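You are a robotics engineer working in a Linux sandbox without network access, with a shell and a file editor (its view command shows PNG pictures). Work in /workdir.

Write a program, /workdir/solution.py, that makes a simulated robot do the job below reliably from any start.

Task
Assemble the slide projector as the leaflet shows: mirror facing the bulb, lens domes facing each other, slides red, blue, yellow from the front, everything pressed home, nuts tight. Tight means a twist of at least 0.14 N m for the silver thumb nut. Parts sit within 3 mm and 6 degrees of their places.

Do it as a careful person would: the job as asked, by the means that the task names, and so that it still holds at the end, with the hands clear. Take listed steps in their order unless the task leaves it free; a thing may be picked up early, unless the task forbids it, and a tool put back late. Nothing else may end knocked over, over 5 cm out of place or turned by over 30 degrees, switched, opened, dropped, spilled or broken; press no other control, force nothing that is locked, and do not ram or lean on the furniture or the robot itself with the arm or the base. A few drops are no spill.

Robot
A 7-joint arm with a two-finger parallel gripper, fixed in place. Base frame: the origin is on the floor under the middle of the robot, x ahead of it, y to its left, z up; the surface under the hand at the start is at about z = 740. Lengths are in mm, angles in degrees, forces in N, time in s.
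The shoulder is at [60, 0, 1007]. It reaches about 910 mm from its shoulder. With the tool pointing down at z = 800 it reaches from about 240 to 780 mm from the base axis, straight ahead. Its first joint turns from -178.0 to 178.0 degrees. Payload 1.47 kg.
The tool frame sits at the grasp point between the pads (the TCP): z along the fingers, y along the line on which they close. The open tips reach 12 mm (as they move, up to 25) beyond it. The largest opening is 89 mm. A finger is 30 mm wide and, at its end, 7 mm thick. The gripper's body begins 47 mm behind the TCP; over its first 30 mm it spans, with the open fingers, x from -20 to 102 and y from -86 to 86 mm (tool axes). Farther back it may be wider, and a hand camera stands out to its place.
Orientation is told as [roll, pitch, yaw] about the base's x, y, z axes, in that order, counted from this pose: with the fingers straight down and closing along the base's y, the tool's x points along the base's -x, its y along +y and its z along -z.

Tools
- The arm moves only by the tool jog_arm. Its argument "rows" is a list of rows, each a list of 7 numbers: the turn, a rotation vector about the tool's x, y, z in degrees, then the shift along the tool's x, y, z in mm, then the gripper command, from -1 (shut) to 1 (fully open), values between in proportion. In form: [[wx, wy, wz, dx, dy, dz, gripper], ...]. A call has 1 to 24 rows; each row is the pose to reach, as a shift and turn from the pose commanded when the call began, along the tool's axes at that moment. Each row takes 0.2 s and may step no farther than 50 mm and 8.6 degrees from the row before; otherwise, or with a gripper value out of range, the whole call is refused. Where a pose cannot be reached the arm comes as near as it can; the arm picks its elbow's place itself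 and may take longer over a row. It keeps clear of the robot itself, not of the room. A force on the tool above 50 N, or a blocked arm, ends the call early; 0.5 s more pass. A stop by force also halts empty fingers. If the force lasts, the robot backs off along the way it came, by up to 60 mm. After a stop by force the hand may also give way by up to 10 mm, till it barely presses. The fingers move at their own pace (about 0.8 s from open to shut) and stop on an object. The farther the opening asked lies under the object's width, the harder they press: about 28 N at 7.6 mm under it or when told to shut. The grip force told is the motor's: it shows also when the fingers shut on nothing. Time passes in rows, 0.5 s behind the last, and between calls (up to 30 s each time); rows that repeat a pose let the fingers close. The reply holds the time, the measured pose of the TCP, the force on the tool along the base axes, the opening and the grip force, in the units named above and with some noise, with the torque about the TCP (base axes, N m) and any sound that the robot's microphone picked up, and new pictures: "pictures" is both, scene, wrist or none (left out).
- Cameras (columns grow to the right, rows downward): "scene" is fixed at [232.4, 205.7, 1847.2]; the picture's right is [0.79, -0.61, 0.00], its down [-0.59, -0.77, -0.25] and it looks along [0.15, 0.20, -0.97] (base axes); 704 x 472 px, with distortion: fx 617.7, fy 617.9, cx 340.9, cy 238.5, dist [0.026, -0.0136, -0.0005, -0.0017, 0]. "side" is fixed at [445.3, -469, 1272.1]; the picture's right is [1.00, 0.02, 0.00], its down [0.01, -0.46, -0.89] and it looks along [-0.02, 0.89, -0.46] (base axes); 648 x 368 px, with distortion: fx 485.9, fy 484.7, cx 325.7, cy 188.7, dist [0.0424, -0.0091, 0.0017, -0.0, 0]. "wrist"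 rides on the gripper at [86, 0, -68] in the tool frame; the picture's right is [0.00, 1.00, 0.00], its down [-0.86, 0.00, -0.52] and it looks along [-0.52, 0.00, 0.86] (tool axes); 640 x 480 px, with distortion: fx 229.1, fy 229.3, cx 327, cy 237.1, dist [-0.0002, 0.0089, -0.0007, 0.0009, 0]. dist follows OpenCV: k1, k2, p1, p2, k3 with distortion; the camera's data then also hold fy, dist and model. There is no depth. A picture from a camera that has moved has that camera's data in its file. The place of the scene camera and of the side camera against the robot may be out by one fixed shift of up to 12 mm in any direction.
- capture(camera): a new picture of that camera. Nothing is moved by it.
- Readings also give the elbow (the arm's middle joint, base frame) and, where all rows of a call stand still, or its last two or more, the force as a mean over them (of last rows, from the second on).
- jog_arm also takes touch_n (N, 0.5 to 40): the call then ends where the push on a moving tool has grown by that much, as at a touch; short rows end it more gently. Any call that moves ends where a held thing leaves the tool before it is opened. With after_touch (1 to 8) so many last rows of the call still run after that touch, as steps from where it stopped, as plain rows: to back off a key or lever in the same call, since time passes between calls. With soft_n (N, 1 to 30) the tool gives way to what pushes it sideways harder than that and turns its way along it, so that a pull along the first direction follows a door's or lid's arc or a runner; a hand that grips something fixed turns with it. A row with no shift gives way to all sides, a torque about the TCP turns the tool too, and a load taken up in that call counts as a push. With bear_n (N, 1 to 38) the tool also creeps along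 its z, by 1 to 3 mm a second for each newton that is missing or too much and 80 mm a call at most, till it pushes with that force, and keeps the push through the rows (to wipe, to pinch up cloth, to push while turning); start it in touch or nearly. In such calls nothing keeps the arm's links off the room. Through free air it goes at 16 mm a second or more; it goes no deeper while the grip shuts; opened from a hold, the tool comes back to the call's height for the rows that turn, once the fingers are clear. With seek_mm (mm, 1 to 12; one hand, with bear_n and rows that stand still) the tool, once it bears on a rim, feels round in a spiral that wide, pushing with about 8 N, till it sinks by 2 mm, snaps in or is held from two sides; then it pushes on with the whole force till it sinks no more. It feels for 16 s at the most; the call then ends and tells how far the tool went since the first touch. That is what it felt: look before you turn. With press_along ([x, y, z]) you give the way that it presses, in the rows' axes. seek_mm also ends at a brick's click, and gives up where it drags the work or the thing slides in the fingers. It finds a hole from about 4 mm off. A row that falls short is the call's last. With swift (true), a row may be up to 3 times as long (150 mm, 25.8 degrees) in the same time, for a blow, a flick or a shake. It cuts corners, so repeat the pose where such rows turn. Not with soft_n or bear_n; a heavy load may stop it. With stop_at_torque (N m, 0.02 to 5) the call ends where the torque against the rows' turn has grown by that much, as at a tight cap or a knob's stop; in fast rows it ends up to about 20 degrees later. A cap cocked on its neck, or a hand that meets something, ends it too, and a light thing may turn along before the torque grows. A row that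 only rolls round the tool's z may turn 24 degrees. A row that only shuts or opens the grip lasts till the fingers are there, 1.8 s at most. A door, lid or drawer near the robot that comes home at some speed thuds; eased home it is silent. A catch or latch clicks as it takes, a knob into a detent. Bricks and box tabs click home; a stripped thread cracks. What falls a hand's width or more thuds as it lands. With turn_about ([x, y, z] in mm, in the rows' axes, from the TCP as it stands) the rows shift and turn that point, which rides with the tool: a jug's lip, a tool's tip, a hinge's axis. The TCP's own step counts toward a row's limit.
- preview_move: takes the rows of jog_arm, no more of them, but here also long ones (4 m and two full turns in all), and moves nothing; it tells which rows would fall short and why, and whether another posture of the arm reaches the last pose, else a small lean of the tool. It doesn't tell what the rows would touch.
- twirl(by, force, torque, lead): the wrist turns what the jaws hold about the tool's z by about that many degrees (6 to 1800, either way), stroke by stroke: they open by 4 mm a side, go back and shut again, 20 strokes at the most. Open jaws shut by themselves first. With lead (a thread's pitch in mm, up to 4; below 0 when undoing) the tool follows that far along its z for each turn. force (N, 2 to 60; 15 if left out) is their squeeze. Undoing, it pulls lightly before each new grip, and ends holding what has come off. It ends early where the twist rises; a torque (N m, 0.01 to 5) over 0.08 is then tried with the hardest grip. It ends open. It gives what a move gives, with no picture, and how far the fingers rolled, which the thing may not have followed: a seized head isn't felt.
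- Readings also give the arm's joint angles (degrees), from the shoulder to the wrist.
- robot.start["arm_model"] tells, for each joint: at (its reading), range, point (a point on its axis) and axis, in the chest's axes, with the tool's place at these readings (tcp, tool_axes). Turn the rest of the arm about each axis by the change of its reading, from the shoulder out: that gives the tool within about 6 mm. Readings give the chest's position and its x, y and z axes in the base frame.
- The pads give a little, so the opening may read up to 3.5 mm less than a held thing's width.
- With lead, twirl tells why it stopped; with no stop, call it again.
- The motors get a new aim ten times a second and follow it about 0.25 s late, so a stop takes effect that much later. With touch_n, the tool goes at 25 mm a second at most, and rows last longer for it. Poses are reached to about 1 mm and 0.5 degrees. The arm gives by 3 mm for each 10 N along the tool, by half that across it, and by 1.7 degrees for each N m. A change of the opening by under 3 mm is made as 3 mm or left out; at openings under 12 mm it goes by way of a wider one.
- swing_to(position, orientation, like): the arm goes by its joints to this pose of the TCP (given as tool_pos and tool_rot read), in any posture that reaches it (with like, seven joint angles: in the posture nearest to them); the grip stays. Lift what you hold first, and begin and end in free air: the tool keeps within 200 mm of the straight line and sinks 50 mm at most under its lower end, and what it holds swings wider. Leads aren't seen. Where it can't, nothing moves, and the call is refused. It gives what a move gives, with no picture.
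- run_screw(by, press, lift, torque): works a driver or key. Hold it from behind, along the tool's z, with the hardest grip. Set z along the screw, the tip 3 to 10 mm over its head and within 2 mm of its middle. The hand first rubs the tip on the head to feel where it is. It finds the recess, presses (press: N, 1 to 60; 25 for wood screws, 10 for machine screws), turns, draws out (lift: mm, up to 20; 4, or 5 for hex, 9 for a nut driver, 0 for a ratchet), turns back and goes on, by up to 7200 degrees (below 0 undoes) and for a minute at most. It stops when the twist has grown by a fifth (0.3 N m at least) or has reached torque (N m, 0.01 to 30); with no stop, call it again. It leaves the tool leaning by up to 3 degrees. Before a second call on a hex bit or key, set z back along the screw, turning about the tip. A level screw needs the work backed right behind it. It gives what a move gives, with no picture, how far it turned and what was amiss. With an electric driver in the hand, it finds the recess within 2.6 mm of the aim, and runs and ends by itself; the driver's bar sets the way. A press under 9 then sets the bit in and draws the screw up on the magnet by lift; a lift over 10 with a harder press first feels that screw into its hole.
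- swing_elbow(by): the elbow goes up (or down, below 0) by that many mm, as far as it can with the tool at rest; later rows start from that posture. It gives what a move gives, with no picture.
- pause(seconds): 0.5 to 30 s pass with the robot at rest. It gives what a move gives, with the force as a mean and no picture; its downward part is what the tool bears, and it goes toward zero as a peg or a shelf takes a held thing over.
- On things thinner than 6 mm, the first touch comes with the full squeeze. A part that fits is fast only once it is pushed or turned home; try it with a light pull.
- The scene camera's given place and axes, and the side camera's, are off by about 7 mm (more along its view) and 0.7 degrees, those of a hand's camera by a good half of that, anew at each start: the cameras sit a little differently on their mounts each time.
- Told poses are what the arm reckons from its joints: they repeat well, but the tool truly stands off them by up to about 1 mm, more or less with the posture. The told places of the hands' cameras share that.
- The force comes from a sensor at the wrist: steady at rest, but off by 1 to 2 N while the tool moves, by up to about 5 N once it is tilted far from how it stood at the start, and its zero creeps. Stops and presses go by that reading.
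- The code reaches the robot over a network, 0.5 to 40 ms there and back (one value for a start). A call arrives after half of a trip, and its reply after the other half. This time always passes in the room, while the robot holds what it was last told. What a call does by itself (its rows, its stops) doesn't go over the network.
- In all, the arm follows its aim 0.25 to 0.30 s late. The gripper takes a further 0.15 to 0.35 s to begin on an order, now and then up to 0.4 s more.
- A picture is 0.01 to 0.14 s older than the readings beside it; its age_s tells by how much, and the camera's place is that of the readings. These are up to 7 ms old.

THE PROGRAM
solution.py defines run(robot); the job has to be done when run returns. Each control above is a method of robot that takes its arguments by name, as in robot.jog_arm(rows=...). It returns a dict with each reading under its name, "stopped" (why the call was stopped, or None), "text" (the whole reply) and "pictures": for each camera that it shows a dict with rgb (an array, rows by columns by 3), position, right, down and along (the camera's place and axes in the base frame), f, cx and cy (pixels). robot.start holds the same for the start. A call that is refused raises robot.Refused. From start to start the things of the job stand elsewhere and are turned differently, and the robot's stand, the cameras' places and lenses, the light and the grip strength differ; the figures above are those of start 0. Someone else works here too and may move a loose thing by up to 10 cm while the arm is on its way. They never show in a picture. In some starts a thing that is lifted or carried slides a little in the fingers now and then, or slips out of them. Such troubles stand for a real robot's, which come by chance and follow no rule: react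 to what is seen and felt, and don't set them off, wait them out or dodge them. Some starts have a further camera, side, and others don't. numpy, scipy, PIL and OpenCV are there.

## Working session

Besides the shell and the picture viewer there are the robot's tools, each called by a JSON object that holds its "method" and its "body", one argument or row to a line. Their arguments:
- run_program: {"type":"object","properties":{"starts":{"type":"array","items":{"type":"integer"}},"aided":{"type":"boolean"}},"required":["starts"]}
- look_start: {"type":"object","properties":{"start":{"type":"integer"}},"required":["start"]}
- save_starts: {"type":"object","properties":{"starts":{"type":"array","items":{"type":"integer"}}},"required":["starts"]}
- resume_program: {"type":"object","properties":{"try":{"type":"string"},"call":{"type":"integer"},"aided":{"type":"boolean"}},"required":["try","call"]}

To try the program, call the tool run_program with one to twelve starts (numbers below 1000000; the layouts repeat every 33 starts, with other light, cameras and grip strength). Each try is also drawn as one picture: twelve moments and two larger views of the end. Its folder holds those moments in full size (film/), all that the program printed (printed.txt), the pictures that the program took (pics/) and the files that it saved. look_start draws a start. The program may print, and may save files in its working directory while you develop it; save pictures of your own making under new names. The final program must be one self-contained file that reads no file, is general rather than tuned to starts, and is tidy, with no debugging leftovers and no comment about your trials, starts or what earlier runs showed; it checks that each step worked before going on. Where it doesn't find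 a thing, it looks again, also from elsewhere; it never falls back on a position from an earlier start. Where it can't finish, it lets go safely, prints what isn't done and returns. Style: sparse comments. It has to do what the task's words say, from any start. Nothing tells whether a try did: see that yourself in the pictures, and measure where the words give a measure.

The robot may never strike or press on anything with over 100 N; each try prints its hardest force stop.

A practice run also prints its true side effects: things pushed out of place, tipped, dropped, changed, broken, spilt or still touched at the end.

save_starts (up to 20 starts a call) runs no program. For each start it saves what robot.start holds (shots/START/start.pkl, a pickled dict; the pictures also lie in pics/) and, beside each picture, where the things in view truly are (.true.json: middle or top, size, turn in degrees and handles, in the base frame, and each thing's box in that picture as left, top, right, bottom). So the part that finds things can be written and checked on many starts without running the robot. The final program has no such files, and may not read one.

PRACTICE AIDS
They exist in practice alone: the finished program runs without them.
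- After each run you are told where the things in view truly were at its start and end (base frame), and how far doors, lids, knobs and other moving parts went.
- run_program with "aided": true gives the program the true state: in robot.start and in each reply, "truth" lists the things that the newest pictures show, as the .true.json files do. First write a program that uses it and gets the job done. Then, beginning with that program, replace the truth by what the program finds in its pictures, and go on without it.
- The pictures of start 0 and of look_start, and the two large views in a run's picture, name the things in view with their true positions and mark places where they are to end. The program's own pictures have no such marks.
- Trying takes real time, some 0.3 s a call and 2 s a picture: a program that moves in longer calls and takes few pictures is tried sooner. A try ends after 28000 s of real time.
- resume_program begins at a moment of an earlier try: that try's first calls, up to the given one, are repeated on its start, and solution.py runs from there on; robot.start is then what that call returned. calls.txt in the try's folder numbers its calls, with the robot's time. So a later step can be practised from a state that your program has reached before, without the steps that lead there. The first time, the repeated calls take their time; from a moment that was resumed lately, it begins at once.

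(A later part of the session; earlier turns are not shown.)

```bash
cd /workdir && ls && wc -l src/*.py dev/*.py && cat dev/build.py dev/dbg.py
```

```text
dev
pics
runs
shots
solution.py
src
src_v16
start0
   260 src/a_geom.py
   145 src/b_models.py
   210 src/c_view.py
   415 src/d_sight.py
   170 src/e_arm.py
    50 src/f_steps.py
   287 src/g_plan.py
   496 src/h_job.py
    37 dev/ba.py
    38 dev/base.py
     5 dev/build.py
    14 dev/chk.py
    34 dev/dbg.py
    73 dev/dimfit.py
    35 dev/drop.py
     3 dev/ed.py
     6 dev/fallen.py
    15 dev/geo.py
    42 dev/kin.py
    43 dev/lib0.py
    34 dev/m0.py
    11 dev/map.py
    55 dev/models_p.py
    12 dev/mont.py
    21 dev/off.py
    15 dev/off2.py
    10 dev/off3.py
    26 dev/p1.py
    44 dev/plantest.py
     7 dev/show.py
    30 dev/t_survey.py
     9 dev/tr.py
     9 dev/v.py
    19 dev/view.py
    15 dev/vz.py
    12 dev/x1.py
  2707 total
import sys,glob
files=sorted(glob.glob('/workdir/src/*.py'))
s=''.join(open(f).read() for f in files)
for extra in sys.argv[1:]: s+='\n\n'+open(extra).read()
open('/workdir/solution.py','w').write(s.rstrip()+'\n')
import pickle, time, os, json
np.set_printoptions(precision=2, suppress=True, linewidth=200, legacy='1.25')
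KEPT, CALLS = [], [0]
LOG = open('log.txt', 'w')
def log(*a):
    print(f'[{CALLS[0]}]', *a, file=LOG, flush=True)
def keep(tag, views, world):
    d = dict(tag=tag, table=world.table, offset=views[0].camera.offset, bodies={b.name: b.T for b in world.without()},
             views=[dict(pic=v.picture, T=v.tool, w=v.width) for v in views])
    KEPT.append(0)
    pickle.dump(d, open(f'k{len(KEPT):03d}_{tag.replace(" ", "_")}.pkl', 'wb'))
_call = Arm.call
def call(self, name, **a):
    r = _call(self, name, **a)
    CALLS[0] += 1
    extra = [l for l in self.reading['text'].split('\n') if not l.startswith(('t:', 'tool_', 'contact_f', 'mean force', 'wrist_t', 'grip_w', 'finger_f', 'joint', 'elbow', 'chest', 'stopped in row')) and l.strip()]
    if extra or r and 'as was asked' not in r:
        log('   >>', r, extra)
    return r
Arm.call = call
def trial(job, step, goal):
    pass
def mark(job, step):
    w = job.world
    pickle.dump(dict(call=CALLS[0], table=w.table, hosts=w.hosts, bodies={b.name: b.T for b in w.without()}, offset=job.camera.offset,
                     bearing=job.bearing, done=job.done, lost=job.lost, opening=job.arm.opening), open(f'state_{step.name.replace(" ", "_")}.pkl', 'wb'))
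def resume(path, only=None):
    def survey(job):
        d = pickle.load(open('/workdir/runs/' + path, 'rb'))
        job.world = World(d['table'], [Body(n, T) for n, T in d['bodies'].items()])
        job.world.hosts, job.camera.offset, job.bearing, job.done, job.lost = d['hosts'], d['offset'], d['bearing'], d['done'], d['lost']
        job.arm.opening = d['opening']; CALLS[0] = d['call']
        STEPS[:] = [s for s in STEPS if s.name not in job.done][:only]
    Job.survey = survey
```

```bash
cd /workdir && cat src/h_job.py
```

```text
# ---------------------------------------------------------------- the job

class Trouble(Exception):
    """Something went wrong that another try may put right."""


class Jam(Exception):
    """Something went wrong that further tries will not put right."""


LOOSE_PARTS = ('house', 'barrel', 'carrier', 'cowl', 'bulb', 'knob') + NUTS
IN_HAND, SEATED, FIXED = (1.5, 0.25, 1.0, 0.5, 3, 0.5), (2, 2, 1, 2, 2, 2), (2, 2, 0.2, 0.1, 0.1, 0.04)
HOST_PLAY = {'house': (2, 2, 0.3, 0.2, 0.2, 0.3), 'carrier': (2, 2, 0.3, 0.2, 0.5, 0.3)}


class Job:
    def __init__(self, robot):
        self.arm, self.world, self.camera = Arm(robot), World(None), Camera()
        self.kin, self.faults = self.arm.kin, (Trouble, robot.Refused)
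        self.held = self.grip = None
        self.bearing = self.kin.bearing(self.arm.T[:3, 3])
        self.lost, self.done = set(), []

    def space(self, *without):
        return Space(self.world, self.kin, *without)

    def check(self, stopped):
        if stopped:
            raise Trouble(stopped)

    def check_hold(self):
        if 'left the tool' in (self.arm.reading['stopped'] or '') or not self.arm.holds_something:
            raise Trouble('it slipped out of the fingers')

    def travel(self, goal):
        arm = self.arm
        load = self.held and (shape_of(self.held), self.grip)
        path = route(self.space(self.held), arm.T, arm.joints, goal, max(arm.width, arm.opening), load)
        if path is None:
            raise Trouble('no clear way for the hand')
        self.check(arm.follow(path))
        log('travel', len(path), untwist(inv(goal) @ arm.T), arm.joints.round())
        if norm(untwist(inv(goal) @ arm.T)) > 8:
            raise Trouble('the arm fell short')
        self.check(arm.lift_elbow())

    def rise(self, height=HOVER):
        return self.arm.move(shifted(self.arm.T, height * Z), step=15)

    # Looking

    def look(self):
        arm = self.arm
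        arm.follow([arm.T], pictures='wrist')
        return View(arm.reading['pictures']['wrist'], self.camera, arm.T, arm.width)

    def look_at(self, point, distance, rolls):
        views, space = [], self.space(self.held)
        for roll in rolls:
            T = viewpoint(space, point, distance, roll)
            if T is not None and (not self.held or space.gap(shape_of(self.held), T @ self.grip, 25) >= 25):
                self.travel(T)
                views.append(self.look())
        return views

    def wide_views(self, turns=(-32, 0, 32)):
        views = []
        for turn in turns:
            outward = rot(Z, self.bearing + turn)
            self.travel(pose(self.kin.shoulder + outward @ (510, 0, 0), outward @ rot(Y, -35) @ HALF_TURN @ DOWN))
            views.append(self.look())
        return views

    def near_views(self, roll=80):
        places = sorted((body.middle for body in self.world.slabs), key=self.kin.bearing)
        return [view for side, row in ((-roll, places[::-1]), (roll, places)) for x, y, _ in row
                for view in self.look_at(np.array([x, y, TABLE_Z + 20]), 170, [side])]

    def survey(self):
        """Finds the table and everything on it, and calibrates the hand camera on the way."""
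        arm = self.arm
        points = table_points(View(arm.robot.start['pictures']['scene'], Camera()))
        self.bearing = self.kin.bearing(np.median(points[norm(points[:, :2], axis=1) < 900], 0))
        arm.move(pose(np.r_[arm.T[:2, 3], 1000], arm.T[:3, :3]))
        for turns, roll in (((-32, 0, 32), 80), ((-45, -15, 15, 45), 50), ((-38, 6, 38), 110)):
            views = self.wide_views(turns)
            table = cv2.convexHull(np.float32(np.concatenate([table_points(view) for view in views])[:, :2]))[:, 0]
            world = self.world = World(table)
            world.put(world.find_leaflet(world.evidence(views)))
            world.find_boards(views)
            world.put(world.find_bed(world.evidence(views)))
            world.put(world.search('house', world.evidence(views)))
            near = self.near_views(roll)
            views += near
            fit(world.without('leaflet'), views, world.without(), (8, 6, 4, 3), calibrate=True)
            world.find_racked(world.evidence(near))
            fit(world.without('leaflet'), views, world.without(), calibrate=True)
            log('fixtures', {b.name: round(agreement(b, views, world.without()), 2) for b in world.without()})
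            if all(agreement(body, views, world.without()) > 0.3 for body in world.slabs):
                break
            self.camera.offset = np.eye(4)
        else:
            raise Jam('the bed and the boards were not found')
        for name in LOOSE_PARTS:
            seen = [Body(name, body.T, body.play) for body in world.without() if body.name == name]
            world.put(world.search(name, world.evidence(views, name), seen))
            log('found', name, np.array(world[name].scores), world[name].middle, angle_between(world[name].T[:3, 2], Z).round(1))
        fit(world.without('leaflet'), views, world.without(), (2, 1.5), calibrate=True)
        log('camera', untwist(self.camera.offset))
        keep('survey', views, world)

    def spot(self, name, views):
        """Measures a part where it is expected, and tells whether it is there."""
        world, evidence = self.world, self.world.evidence(views, name)
        for variants in (rivals, jitters) if views else ():
            body = world.judge(variants(Body(name, world[name].T, STILL)), evidence, (8, 5, 3, 2, 1.5, 1.5))
            log('spot', name, body.change, np.array(body.scores))
            keep(name, views, world)
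            if max(body.score, body.match) > 0.45:
                world.put(body)
                return True
        return False

    def find(self, name):
        """Looks for a part around its last place, then all over the table."""
        world, last = self.world, self.world[name].T
        place = np.r_[world[name].middle[:2], TABLE_Z + 20]
        seats = free_racks(world, name) + [s for s in STEPS if s.name == name and s.host in ['bed'] + self.done]
        self.arm.opening = FULL_OPENING
        for roll, region in ((60, dict(around=place, radius=150)), (80, {}), (120, {})):
            views = self.look_at(place, 190, (-roll, roll)) if region else self.near_views(roll) + self.wide_views()
            guesses = [Body(name, last, STILL)] + [Body(name, step.place(world), RACKED) for step in seats]
            body = views and world.search(name, world.evidence(views, name), guesses, True, **region)
            if not body:
                continue
            log('find', name, np.array(body.scores), body.middle, body.T[2, :3])
            world.put(body)
            keep('find ' + name, views, world)
            close = self.look_at(body.middle, 80 + body.shape.reach, (-70, 70))
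            evidence = world.evidence(close + views[:2], name)
            guesses = [Body(name, body.T, body.play)] + world.tumbles(name, evidence, body.middle)
            body = world.search(name, evidence, guesses, True, around=body.middle, radius=body.shape.reach / 2 + 10)
            log('find close', name, np.array(body.scores), body.middle, body.T[2, :3])
            world.put(nearest_twin(body, last) if name in PLATES else body)
            if self.spot(name, close):
                self.lost.discard(name)
                return
        raise Trouble('it was not found')

    def find_host(self, name):
        """Measures afresh, from two sides, the thing that a part is to go onto."""
        world, place = self.world, self.world[name].middle
        slab = world.hosts.get(name, name)
        views = self.look_at(place, 200, (-70, 70))
        if not views:
            return
        body = best_fit(jitters(Body(slab, world[slab].T), 6), views, world.without(self.held), 0.03)
        if body.match < 0.25 and slab == 'bed':
            bare = World(world.table, world.without('bed', self.held, *world.hosts))
            body = best_fit([body, bare.find_bed(bare.evidence(views), around=place, radius=160)], views, bare.without())
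        log('find host', slab, body.middle - world[slab].middle, round(body.match, 2))
        world.carry(body)
        if name != slab:
            world.carry(best_fit(jitters(Body(name, world[name].T, SEATED), 3), views, world.without(self.held)))

    # Picking up

    def take(self, name, plan):
        """Grips a part. Gives up, with the hand clear, if the part isn't where the plan has it."""
        arm, world, width = self.arm, self.world, plan.hold.width
        planned = world[name]
        on_part = inv(planned.T) @ plan.source @ plan.hold.T
        log('take', name, round(plan.cost, 1), plan.hold.width, plan.opening, [round(angle_between((T @ plan.hold.T)[:3, 2], -Z)) for T in (plan.source, plan.target)])
        arm.opening = plan.opening
        self.travel(shifted(planned.T @ on_part, HOVER * Z))
        if not self.spot(name, [self.look()]):
            self.lost.add(name)
            return False
        if np.abs(untwist(inv(planned.T) @ world[name].T)).max() > 4:
            return False
        grasp = world[name].T @ on_part
        if plan.hold.floor < TIP_HEIGHT:
            grasp[2, 3] += plan.hold.floor - self.space(name).height(grasp, width)
        arm.descend(grasp, (35, 22, 12, 9, 6, 4, 2, 0), 6)
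        log('down', untwist(inv(grasp) @ arm.T), arm.force)
        blocked = arm.T[2, 3] - grasp[2, 3] > 2.5
        if not blocked:
            arm.grip(width - 10 if width > 20 else 0)
            log('grip', plan.hold.width, arm.width, arm.reading['finger_force'], arm.force, untwist(inv(grasp) @ arm.T))
            if -3.5 < arm.width - width < 2 and arm.holds_something:
                self.held, self.grip = name, inv(plan.hold.T)
                return True
            arm.grip(plan.opening)
        self.rise()
        world.snags.append(grasp)
        if blocked:
            self.lost.update([name] + self.neighbours(name))
        return False

    def neighbours(self, name):
        """The loose parts near a part, nearest first."""
        world = self.world
        gaps = {other: norm(world[other].middle - world[name].middle) - world[other].shape.reach
                for other in LOOSE_PARTS if other != name and other not in self.done}
        return [other for other in sorted(gaps, key=gaps.get) if gaps[other] < 110]

    def picking(self, name, fine=False, *without):
        return Picking(self.space(name, *without), name, self.world[name].T, fine)

    def choose(self, name, goal, easy):
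        """The next move: the part to take, the plan for it, and whether that leads straight to the goal."""
        picking = self.picking

        def clearing(helps):
            for other in self.neighbours(name):
                aside = helps(other) and picking(other).detour()
                if aside:
                    return other, aside, False

        for fine in (False, True):
            plan = picking(name, fine).move(goal)
            if plan and plan.cost < easy:
                return name, plan, True
            move = not plan and clearing(lambda other: picking(name, fine, other).move(goal))
            if move:
                return move
            first_leg = picking(name, fine).detour(goal, plan.cost if plan else np.inf)
            if first_leg or plan:
                return name, first_leg or plan, not first_leg
            move = clearing(lambda other: picking(name, fine, other).detour(goal))
            if move:
                return move
        self.lost.add(name)
        raise Trouble('it cannot be reached')

    def fetch(self, name, goal):
        """Takes a part with a grip that suits the goal, regripping or clearing the way if need be."""
        easy = 12
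        for _ in range(7):
            self.find_lost()
            part, plan, straight = self.choose(name, goal, easy)
            if self.take(part, plan):
                self.check(self.rise())
                if straight:
                    return plan
                self.put_aside(plan.target, plan.rack)
                easy = np.inf if part == name else easy
        raise Trouble('it could not be picked up')

    def find_lost(self):
        while self.lost:
            self.find(min(self.lost))

    # Putting down

    def put_aside(self, target, rack):
        """Puts the held part into a rack, or down on a free place."""
        log('aside', self.held, target[:3, 3], rack and 'rack')
        if rack:
            seat = inv(self.world[rack.host].T) @ target
            self.insert(rack, seat)
            target = self.world[rack.host].T @ seat
        else:
            self.travel(shifted(target, 25 * Z) @ inv(self.grip))
            self.measure_grip(self.look())
            self.arm.descend(target @ inv(self.grip), (18, 13, 9, *np.arange(7, -6, -1.5)), 3.5)
            self.check_hold()
        self.release(target)

    def release(self, T):
        """Opens the fingers on a part that now rests at T, and lifts the hand off."""
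        arm = self.arm
        self.world.put(Body(self.held, T))
        self.held = None
        arm.grip(min(arm.width + 2 * PLACE_GAPS[0], FULL_OPENING))
        self.rise()

    def measure_grip(self, view):
        """Finds how the part sits between the fingers, allowing for its having slid or swung."""
        self.check_hold()
        world, name = self.world, self.held
        T, pads = view.tool @ self.grip, apply(view.tool, (0, 0, tip_length(view.width) - 8))
        poses = [shifted(T, -drop * Z) for drop in (0, 4, 8)]
        poses += [turned(T, rot(view.tool[:3, 1], angle), pads) for angle in (-18, -9, 9, 18)]
        world.put(best_fit([Body(name, P, IN_HAND, view.tool) for P in poses], [view], world.without(name)))
        log('in hand', untwist(inv(view.tool) @ world[name].T @ inv(self.grip)), round(world[name].match, 2))
        self.grip = inv(view.tool) @ world[name].T

    def aim(self, step, seat):
        """Hovers over the seat and measures part and host in one picture. Returns the tool's goal."""
        world = self.world
        for again in (False, True):
            self.travel(shifted(world[step.host].T @ seat, (step.run + 12) * Z) @ inv(self.grip))
            view = self.look()
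            self.measure_grip(view)
            T = world[step.host].T
            host = Body(step.host, T, HOST_PLAY.get(step.host, FIXED), T @ pose(seat[:3, 3]))
            count = len(Outline(host, view, world.without()).points)
            if count < 60:
                break
            host = best_fit(jitters(host, 3), [view], world.without(), 0.06)
            log('aim', host.middle - world[step.host].middle, round(host.match, 2), count)
            keep(step.name + ' aim', [view], world)
            if host.match > 0.14:
                world.carry(host)
                break
            if not again:
                self.find_host(step.host)
        return world[step.host].T @ seat @ inv(self.grip)

    def insert(self, step, seat):
        """Lets the held part down into its seat by feel, and pushes it home."""
        arm, fragile = self.arm, step.name in SLIDES
        heights = [step.run + 8, step.run + 5]
        while heights[-1] > -4:
            last = heights[-1]
            heights.append(last - (4 if 7 < last < step.run - 4 else 2.5 if last > step.run + 3 else 1.5))

        def seated():
            self.check_hold()
            off = arm.T[:3, 3] - goal[:3, 3]
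            log('depth', off, arm.force)
            # A slide is seen edge on, so it may have slid unnoticed.
            return off[2] < (10 if fragile else 3) and norm(off[:2]) < 6

        for k, (x, y) in enumerate(((0, 0), (0, 0), (0, 0), (0.6, 0.6), (-0.6, -0.6), (0.6, -0.6), (-0.6, 0.6))):
            if k == 2:
                self.find_host(step.host)
            goal = shifted(self.aim(step, seat), (x, y, 0))
            arm.descend(goal, heights, 4)
            if not seated():
                arm.bear(5) if fragile else arm.bear(max(step.push, 8), seek_mm=3)
            if seated():
                arm.bear(step.push)
                log('pressed', arm.T[:3, 3] - goal[:3, 3], arm.force)
                arm.bear(1)
                return self.check_hold()
            self.check(self.rise(goal[2, 3] + step.run + 12 - arm.T[2, 3]))
        raise Trouble('it does not go into its place')

    def press_home(self, name):
        """Pushes a snap fit down with the shut finger tips."""
        arm, body = self.arm, self.world[name]
        top, height = arm.T, body.shape.size[2]
        top[:3, :3] = aligning(top[:3, 2], -Z) @ top[:3, :3]
        top[:3, 3] = apply(body.T, Z * (height + tip_length(0)))
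        if self.kin.solve(shifted(top, 25 * Z), arm.joints) is None:
            top = arm.T
            top[:3, 3] = apply(body.T, Z * (height + 15 * abs(top[2, 0]))) - tip_length(0) * top[:3, 2]
        arm.opening = 0
        self.travel(shifted(top, 25 * Z))
        if arm.descend(top, (15, 10, 7, *np.arange(5, -5, -1.5)), 4):
            for force in (20, 30, SNAP_FORCE, SNAP_FORCE):
                if not arm.snapped:
                    arm.bear(force, 0.15 * arm.force * (1, 1, 0))
                    log('press', force, arm.T[:3, 3] - top[:3, 3], arm.force)
            if not arm.snapped:
                arm.move(shifted(arm.T, -2.5 * Z), step=0.5)
                log('press more', arm.T[:3, 3] - top[:3, 3], arm.force)
            arm.bear(3, 0.15 * arm.force * (1, 1, 0))
        left = arm.T[2, 3] - top[2, 3]
        log('top', left)
        self.rise(30)
        if not arm.snapped and abs(left) > 1.5:
            self.lost.add(name)
            raise Trouble('it does not snap home')

    def tighten(self, step, height):
        """Runs the nut in the hand down its stud until the twist holds; it backs off if that comes too early."""
        arm, goal = self.arm, step.place(self.world)
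        self.world.put(Body(step.name, goal))
        self.held, final = None, shifted(arm.T, -height * Z)
        for _ in range(8):
            stopped = arm.call('twirl', by=1800, torque=NUT_TORQUE, lead=THREAD_PITCH) or ''
            height -= arm.reading['fingers rolled'] / 360 * THREAD_PITCH
            log('twirl', arm.T[:3, 3] - final[:3, 3], height)
            arm.opening = max(arm.width, shape_of(step.name).size[0] + 8)
            if 'nothing' in stopped:
                break
            if 'torque' in stopped:
                if height < 2:
                    self.rise()
                    return
                arm.call('twirl', by=-360, lead=-THREAD_PITCH)
                height += THREAD_PITCH
            elif abs(arm.T[2, 3] - final[2, 3] - max(height, 0)) > 1.5:
                arm.move(shifted(final, max(height, 0) * Z))
        self.lost.add(step.name)
        raise Trouble('it does not get tight')

    def verify(self, step):
        """Looks whether a part sits in its place, if need be also from two sides."""
        world, name = self.world, step.name
        for sides in (False, True):
            views = self.look_at(world[name].middle, 130, (-50, 50)) if sides else [self.look()]
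            guesses = [Body(name, shifted(world[name].T, up * Z), SEATED) for up in (0, 4, 8)]
            body = views and best_fit(guesses, views, world.without())
            log('verify', body.middle - world[name].middle, body.change[3:], round(body.match, 2))
            keep(name + ' set', views, world)
            if body and body.match > 0.3 and step.is_met(world, body.T):
                return
        self.lost.add(name)
        raise Trouble('it does not sit in its place')

    def install(self, step):
        world, name, nut = self.world, step.name, step.name in NUTS
        self.find_lost()
        height = THREAD_RUN * nut
        if not step.is_met(world, world[name].T, height):
            plan = self.fetch(name, Goal(likenesses(name, shifted(step.place(world), height * Z)), step.run + 12, nut))
            self.arm.snapped = False
            self.insert(step, inv(world[step.host].T) @ plan.target)
            if not nut:
                self.release(step.place(world))
        elif nut:
            height = world[name].T[2, 3] - step.place(world)[2, 3]
            plan = self.picking(name).move(Goal(likenesses(name, world[name].T), 0, True))
            if not (plan and self.take(name, plan)):
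                raise Trouble('it could not be gripped')
        if nut:
            self.tighten(step, height)
        if name in SNAP_FITS and not self.arm.snapped:
            self.press_home(name)
        self.verify(step)
        world.hosts[name] = step.host
        self.done.append(name)

    def recover(self):
        """Gets the hand empty and clear after trouble."""
        arm, name = self.arm, self.held
        if name:
            self.lost.add(name)
            self.world.put(Body(name, arm.T @ self.grip))
            arm.grip(arm.opening)
        self.rise()
        if name and arm.holds_something:
            space, hold = self.space(name), Hold(inv(self.grip), arm.width, 0, -1)
            for poses, rack in shelters(space, name, arm.T[:3, 3]):
                target = space.best(hold, poses, 25, PLACE_GAPS)[1]
                if target is not None:
                    return self.put_aside(target, rack)
            self.let_go()
        self.held = None

    def let_go(self):
        """Lowers what the hand still holds until it rests on something, and opens the fingers."""
        arm = self.arm
        if self.held and arm.holds_something:
            arm.move(shifted(arm.T, (TABLE_Z - arm.T[2, 3]) * Z), step=3, touch_n=3)
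            self.release(arm.T @ self.grip)
        self.held = None

    def work(self):
        for step in STEPS:
            log('==', step.name)
            mark(self, step)
            self.arm.snapped = False
            for attempt in range(5):
                try:
                    if attempt:
                        self.recover()
                    self.install(step)
                    break
                except self.faults as trouble:
                    log('TROUBLE', trouble)
                    problem = f'{step.name}: {trouble}'
            else:
                raise Jam(problem)

    def withdraw(self):
        """Leaves the hand empty and high above the work."""
        try:
            if self.held:
                self.recover()
        except self.faults:
            self.let_go()
        self.arm.opening = FULL_OPENING
        try:
            self.wide_views([0])
        except self.faults:
            self.rise()


def run(robot):
    job = Job(robot)
    try:
        job.survey()
        job.work()
    except Exception as problem:
        log('STOP', __import__('traceback').format_exc())
        print('Stopped:', problem)
    job.withdraw()
    missing = [step.name for step in STEPS if step.name not in job.done]
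    print('Not done: ' + ', '.join(missing) if missing else 'The projector is assembled.')
```

```bash
cd /workdir && cat src/g_plan.py src/f_steps.py
```

```text
# ---------------------------------------------------------------- grips and clearance

# Ways to pinch each part: closing direction, width, the point between the pads, and a handicap.
PINCHES = {
    'bulb': [(Y, 23.4, (0, 0, 42), 0), (Y, 23.4, (0, 0, 34), 0.3), (Y, 23.4, (0, 0, 22), 1.5),
             (Z, 57, (0, 0, 28.5), 2), (Y, 12, (0, 0, -5), 3)],
    'knob': [(Y, 27.5, (0, 0, 13), 0)],
    'mirror': [(Y, 55.8, (0, 0, 50), 0), (X, 7.8, (0, 0, 54), 1)],
    'lens': [(Y, 55.8, (0, 0, 50), 0), (X, 7.8, (0, 0, 54), 2)],
    'filter': [(Y, 55.8, (0, 0, 50), 0), (X, 7.8, (0, 0, 54), 1)],
    'house': [(Y, 76.5, (-3, 0, 62), 0)] + [(Y, 76.5, (x, 0, 62), 2.5) for x in (-30, 25)]
             + [(rot(Z, a) @ X, 34, (CHIMNEY_X, 0, 89), 3 + abs(a) / 30) for a in range(-45, 46, 15)],
    'cowl': [(Y, 41, (0, 0, 12), 0)],
    'barrel': [(Z, 68, (0, 0, 0), 0), (Y, 50.5, (0, 0, 22), 0.3), (Y, 46.6, (0, 0, -28), 3)],
    'strap': [(X, 22, (0, y, 5), abs(y) / 60) for y in (-28, 0, 28)],
    'nut': [(Y, 21.6, (0, 0, 10), 0)],
    'carrier': [(Y, 73.6, (0, 0, 34), 0), (X, 9.9, (0, 29, 36), 1.5), (X, 9.9, (0, -29, 36), 1.5)],
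    'slide': [(X, 3, (0, 0, 44), 0), (Y, 49.8, (0, 0, 42), 2)],
}
PICK_GAPS, PLACE_GAPS = (10, 6, 3.5), (4,)
TIP_HEIGHT = 1.4


class Hold:
    """A grip on a part: the tool's pose in the part's frame, and the least height of the tips over the ground."""

    def __init__(self, T, width, cost, floor=TIP_HEIGHT):
        self.T, self.width, self.cost, self.floor = T, width, cost, floor


def weakness(shape, T, width, least=2.5, grain=2):
    """How poorly the pads bear on a shape with the tool at T."""
    pad = np.mgrid[-14:15:grain, :1, -37:0:grain].reshape(3, -1).T
    sunk = [apply(T, pad + (0, side * (width / 2 - 1), tip_length(width))) for side in (-1, 1)]
    depth = np.array([shape.depths(points).min(1) for points in sunk])
    touching = pad[(depth < min(depth.min() + 0.15, 0)).all(0)]
    if len(touching) < 3 or depth.min() < -1.8:
        return np.inf
    x, _, z = touching.mean(0)
    margin = min(15 - abs(x), -z, 9)
    if margin <= least or hand_shape(round(width + 8)).depths(apply(inv(T), shape.skin[::3])).min() < 1.5:
        return np.inf
    return 3 / norm(touching.std(0)) + 6 / margin


@lru_cache(None)
def holds(name, fine=False):
    """The grips that give the pads enough to bear on: the usual ones, or those and many odd ones all over the part."""
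    shape, pinches, rng = shape_of(name), PINCHES[kind_of(name).split()[-1]], np.random.default_rng(0)
    found = list(holds(name)) if fine else []
    for closing, width, point, handicap in pinches:
        top = X if closing is Z else Z
        signs = (1,) if name in ROUND and closing is not Z else (1, -1)
        leans = (0,) if closing is Z else range(-135, 136, 15)
        variants = [(lean, bite, aside, abs(aside) / 16) for lean in leans for bite in (-3, 0, 3, 6, 9, 13)
                    for aside in ((0, 8) if 0 < abs(lean) < 75 else (0,))]
        if fine:
            variants = rng.uniform((leans[0], -3, -28, 2), (leans[-1], 24, 28, 2), (2400 // len(pinches), 4))
        for lean, bite, aside, oddness in variants:
            z = rot(closing, lean) @ -top
            x = np.cross(closing, z)
            T = pose(point + z * (bite - tip_length(width)) + x * aside * (1 if x @ top >= 0 else -1), np.c_[x, closing, z])
            cost = handicap + oddness + weakness(shape, T, width)
            found += [Hold(T @ pose(R=rot(Z, 90 - 90 * sign)), width, cost) for sign in signs if cost < np.inf]
    return found


def skimming_holds(space, name, source, fine):
    """Grips on a part that lies low, with the finger tips right down at the ground."""
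    found, floor = [], -0.4 if name in SLIDES else 1
    for hold in holds(name, fine):
        lack = floor - space.height(source @ hold.T, hold.width) if abs(source[2, :3] @ hold.T[:3, 1]) < 0.3 else 0
        if 0 < lack < 25:
            T = inv(source) @ shifted(source @ hold.T, lack * Z)
            found.append(Hold(T, hold.width, 4 + weakness(shape_of(name), T, hold.width, 1, 1), floor - 0.1))
    return [hold for hold in found if hold.cost < np.inf]


def likenesses(name, T):
    """The poses in which a part looks the same as at T."""
    angles = range(0, 360, 15) if name in ROUND else (0, 180) if name in TWO_WAY else (0,)
    return np.array([T @ pose(R=rot(Z, a)) for a in angles])


class Space:
    """The room that the known bodies leave to the hand."""

    def __init__(self, world, kin, *without):
        self.world, self.kin = world, kin
        points = np.concatenate([apply(b.T, b.shape.skin) for b in world.without(*without)] + [np.zeros((1, 3))])
        self.points = np.float32(points[points[:, 2] > world.ground(points, -1) + 2.5])

    def gap(self, shape, T, limit=12):
        """The distance from a shape at T to the nearest body, up to the limit."""
        near = self.points[self.points[:, 2] > apply(T, shape.corners)[:, 2].min() - limit]
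        local = (near - np.float32(T[:3, 3])) @ np.float32(T[:3, :3])
        local = local[(np.abs(local - shape.middle) < shape.size / 2 + limit).all(1)]
        return shape.depths(local).min(initial=limit)

    def height(self, T, width):
        """How far the hand is over the ground."""
        hand = hand_shape(round(width))
        corners = apply(T, (hand.centre[:, None] + CUBE * hand.half[:, None]).reshape(-1, 3))
        return (corners[:, 2] - self.world.ground(corners)).min()

    def rate(self, T, hold, rise, gaps):
        """The cost of coming down to T with open fingers, and the best opening for it."""
        best = (np.inf, None)
        for gap in gaps:
            opening = min(hold.width + 2 * gap, FULL_OPENING)
            room = gap * all(self.height(T, width) >= hold.floor for width in (hold.width, opening))
            for up, width in ((0, opening), (0, hold.width), (12, opening), (25, opening), (45, opening)):
                if room > 1.2:
                    room = min(room, self.gap(hand_shape(round(width)), shifted(T, up * Z), gap))
            if room > 1.2 and 4 / room < best[0]:
                best = (4 / room, opening)
            if room >= gap:
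                break
        if best[1] and any(self.kin.solve(shifted(T, up * Z)) is None for up in (0, rise)):
            return np.inf, None
        snags = sum(norm((T - S)[:3, 3]) < 8 and abs(T[:3, 1] @ S[:3, 1]) > 0.8 for S in self.world.snags)
        return best[0] + 1.5 * snags, best[1]

    def best(self, hold, poses, rise, gaps, bound=np.inf):
        """The cheapest of a part's poses for a grip: cost, that pose and the opening."""
        best, strains = (bound, None, None), self.kin.strain(poses @ hold.T, rise)
        for i in np.argsort(strains):
            if strains[i] + 4 / gaps[0] >= best[0]:
                break
            cost, opening = self.rate(poses[i] @ hold.T, hold, rise, gaps)
            if strains[i] + cost < best[0]:
                best = (strains[i] + cost, poses[i], opening)
        return best


class Goal:
    """Poses that a part may be taken to, the height from which it comes down, and whether the tool must be plumb."""

    def __init__(self, poses, rise=HOVER, plumb=False):
        self.poses, self.rise, self.plumb = poses, rise, plumb


class Plan:
    """A move of a part; `rack` is the step that puts it into a rack, if it goes to one."""

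    def __init__(self, cost, hold, source, opening, target):
        self.cost, self.hold, self.source, self.opening, self.target = cost, hold, source, opening, target
        self.rack = None


class Picking:
    """The ways to pick up a part that lies at `source`."""

    def __init__(self, space, name, source, fine=False):
        self.space, self.name, self.source = space, name, source
        self.sources = likenesses(name, source) if name in ROUND else source[None]
        self.holds = holds(name, fine)
        if name not in ROUND and abs(source[2, 2]) < 0.7:
            self.holds = self.holds + skimming_holds(space, name, source, fine)
        self.tools = np.array([hold.T for hold in self.holds])[:, None]
        self.least = space.kin.strain(self.sources @ self.tools, HOVER).min(1) + [hold.cost for hold in self.holds]
        self.pick = lru_cache(None)(self.pick)

    def pick(self, hold):
        """The cost of a grip, the part's pose for it and the opening; no opening if the part is in the way itself."""
        cost, source, opening = self.space.best(hold, self.sources, HOVER, PICK_GAPS, 30)
        if opening and abs((source @ hold.T)[2, 1]) > 0.14:
            passing = [apply(inv(hold.T), shape_of(self.name).skin - up * source[2, :3]) for up in (5, 10, 15, 25, 40)]
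            if hand_shape(round(opening)).depths(np.concatenate(passing)).min() < 1:
                opening = None
        return cost, source, opening

    def move(self, goal, bound=40):
        """The best plan for taking the part to a goal, or None."""
        least, best = self.least + self.space.kin.strain(goal.poses @ self.tools, goal.rise).min(1), None
        least[goal.plumb & (self.tools[:, 0, 2, 2] > -0.999)] = np.inf
        for i in np.argsort(least):
            if least[i] + 1.4 >= bound:
                break
            hold = self.holds[i]
            pick, source, opening = self.pick(hold)
            if opening:
                place, target, _ = self.space.best(hold, goal.poses, goal.rise, PLACE_GAPS, bound - hold.cost - pick)
                if target is not None:
                    bound = hold.cost + pick + place
                    best = Plan(bound, hold, source, opening, target)
        return best

    def detour(self, goal=None, bound=np.inf):
        """A move to a rack or a free place from which the part can be taken on to the goal, or None."""
        for poses, rack in shelters(self.space, self.name, self.source[:3, 3]):
            plans = [self.move(Goal(likenesses(self.name, T) if self.name in ROUND else T[None])) for T in poses]
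            best = None
            for first in sorted(filter(None, plans), key=lambda plan: plan.cost):
                cost = first.cost / 2
                if goal:
                    second = Picking(self.space, self.name, first.target).move(goal, min(bound - cost, 40))
                    cost += second.cost if second else np.inf
                if cost < bound:
                    best, bound, first.rack = first, cost, rack
            if best:
                return best
        return None


def shelters(space, name, near):
    """Where a part may wait, best first: its possible poses at each place, and the step if that is a rack."""
    world = space.world
    for step in free_racks(world, name):
        yield np.array([step.place(world) @ pose(R=R) for R in (UPRIGHT, HALF_TURN)]), step
    for R in attitudes(name, True):
        if R is not UPRIGHT or name not in PLATES + ('bulb',):
            yield from ((poses, None) for poses in itertools.islice(parkings(space, name, R, near), 6))


def parkings(space, name, R, near):
    """For open places within easy reach, the poses in which a part turned by R stands free there."""
    world, shape, shoulder = space.world, shape_of(name), space.kin.shoulder * (1, 1, 0)
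    grid = np.mgrid[-800:800:15, -800:800:15, :1].reshape(3, -1).T + shoulder
    awkward = np.abs(norm(grid - shoulder, axis=1) - 490) - 120
    room = cKDTree(space.points[:, :2]).query(grid[:, :2])[0]
    merit = np.minimum(room - shape.reach, 70) - 0.12 * norm((grid - near)[:, :2], axis=1) - np.maximum(awkward, 0) / 2
    free = (awkward < 180) & (room > shape.size.min() / 2 + 10) & world.on_table(grid, 25) & (world.ground(grid) < BED_Z)
    yaws, used = [0] if name in ROUND and abs(R[2, 2]) > 0.9 else range(0, 360, 30), []
    for place in grid[free][np.argsort(-merit[free])][:600]:
        if all(norm(place - other) > 60 for other in used):
            poses = [world.resting(name, rot(Z, yaw) @ R, place, world.ground(place)) for yaw in yaws]
            poses = [T for T in poses if world.on_table(apply(T, shape.corners), 12).all() and space.gap(shape, T) >= 10]
            if poses:
                used.append(place)
                yield np.array(poses)


def route(space, start, joints, goal, width, load=None):
    """Tool poses from start to goal, over a height at which hand and load stay clear, or None."""
    kin, shapes = space.kin, [(hand_shape(round(width)), np.eye(4))] + ([load] if load else [])

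    def raised(T, z):
        up = shifted(T, Z * max(0, z - T[2, 3]))
        for _ in range(30):
            if kin.stretch(up) < max(MAX_STRETCH - 12, kin.stretch(T)) + 0.5:
                break
            up = shifted(up, 4 * unit((kin.shoulder - up[:3, 3]) * (1, 1, 0)))
        return up

    def room(T):
        return min(space.gap(shape, T @ at, 15) for shape, at in shapes)

    ends = min(room(start), room(goal), 15)
    for z in (0, 880, 920, 960, 1000, 1050):
        first, last = raised(start, z), raised(goal, z)
        a, b = kin.solve(first, joints), kin.solve(last)
        if a is None or b is None:
            continue
        if norm(rotvec(last[:3, :3] @ first[:3, :3].T)) < 30 and norm((last - first)[:3, 3]) < 150 and abs(a - b)[6] < 90:
            middle = line(first, last, 15, 4)
        else:
            middle = [kin.forward(q)[0] for q in np.linspace(a, b, int(np.abs(b - a).max() / 1.5) + 2)[1:-1]] + [last]
        lowest = min(start[2, 3], goal[2, 3]) - 25
        if all(T[2, 3] > lowest and room(T) >= (ends - 1 if z == 0 else 15) for T in middle[::2]):
            return line(start, first) * (first is not start) + thinned(first, middle) + line(last, goal)
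    return None


def thinned(start, poses):
    kept = [start]
    for T, following in zip(poses, poses[1:]):
        step = untwist(inv(kept[-1]) @ following)
        if norm(step[:3]) > 46 or norm(step[3:]) > 8:
            kept.append(T)
    return kept[1:] + poses[-1:]


def viewpoint(space, point, distance, roll, width=FULL_OPENING):
    """A clear tool pose from which the hand camera sees a point, the camera `roll` round from the far side."""
    outward = rot(Z, space.kin.bearing(point))
    for farther, tilt in itertools.product((0, 40, 90), (0, 12, 24, 36, 48)):
        R = outward @ rot(Y, -tilt) @ rot(Z, 180 + roll) @ DOWN
        T = pose(point - R @ (30, 0, distance + farther), R)
        if (space.kin.stretch(T) < MAX_STRETCH - 10 and space.gap(hand_shape(round(width)), T, 25) >= 25
                and space.kin.solve(T) is not None):
            return T
    return None


# ---------------------------------------------------------------- the leaflet's steps

class Step:
    """Where a part belongs on its host, how far it runs in after first meeting it, and the push it gets."""

    def __init__(self, name, host, place, R, run, push):
        self.name, self.host, self.seat, self.run, self.push = name, host, pose(place, R), run, push

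    def place(self, world):
        return world[self.host].T @ self.seat

    def is_met(self, world, T, above=0):
        """Whether a part at T sits in its place, or up to some way above it."""
        off = inv(self.place(world)) @ T
        off[2, 3] -= np.clip(off[2, 3], 0, above)
        facing = 1 if self.name in ROUND else abs(off[0, 0]) if self.name in TWO_WAY else off[0, 0]
        return norm(off[:3, 3]) < 2.5 and min(off[2, 2], facing) > np.cos(np.radians(5))


STEPS = [
    Step('bulb', 'bed', (SOCKET_X, 0, 29.3), UPRIGHT, 10, 15),
    Step('knob', 'bed', (PIN_X, PIN_Y, 24), UPRIGHT, 11, 12),
    Step('mirror', 'bed', (MIRROR_X, 0, 25.6), UPRIGHT, 26.5, 15),
    Step('lens 1', 'bed', (REAR_LENS_X, 0, 25.6), UPRIGHT, 26.5, 15),
    Step('lens 2', 'bed', (FRONT_LENS_X, 0, 25.6), HALF_TURN, 26.5, 15),
    Step('filter', 'bed', (FILTER_X, 0, 25.6), UPRIGHT, 26.5, 15),
    Step('house', 'bed', (-76, 0, 19.7), UPRIGHT, 68, 15),
    Step('cowl', 'house', (CHIMNEY_X, 0, 86), UPRIGHT, 9, 12),
    Step('barrel', 'bed', (102, 0, 55.8), LYING, 20, 12),
    Step('strap', 'bed', (STUD_X, 0, 77), UPRIGHT, 19, 10),
    Step('nut 1', 'bed', (STUD_X, STUD_Y, 85), UPRIGHT, 5.5, 5),
    Step('nut 2', 'bed', (STUD_X, -STUD_Y, 85), UPRIGHT, 5.5, 5),
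    Step('carrier', 'bed', (GATE_X, 0, 19.8), UPRIGHT, 11.2, 18),
    Step('red slide', 'carrier', (0, -SLIDE_PITCH, 17.3), UPRIGHT, 26, 5),
    Step('blue slide', 'carrier', (0, 0, 17.3), UPRIGHT, 26, 10),
    Step('yellow slide', 'carrier', (0, SLIDE_PITCH, 17.3), UPRIGHT, 26, 5),
]
SNAP_FITS, NUTS = ('knob', 'cowl'), ('nut 1', 'nut 2')
SNAP_FORCE = 38
NUT_TORQUE, THREAD_PITCH, THREAD_RUN = 0.24, 0.8, 5.3
HOVER = 50


def free_racks(world, name):
    """The steps that would stand a plate or slide in an empty rack."""
    steps = [Step(name, board, rack, UPRIGHT, 14, 4) for board in BOARDS for rack in RACKS[board][0][1]
             if name in RACKS[board][0][0]]
    return [step for step in steps if all(norm((step.place(world) - b.T)[:3, 3]) > 10 for b in world.without(name))]
```

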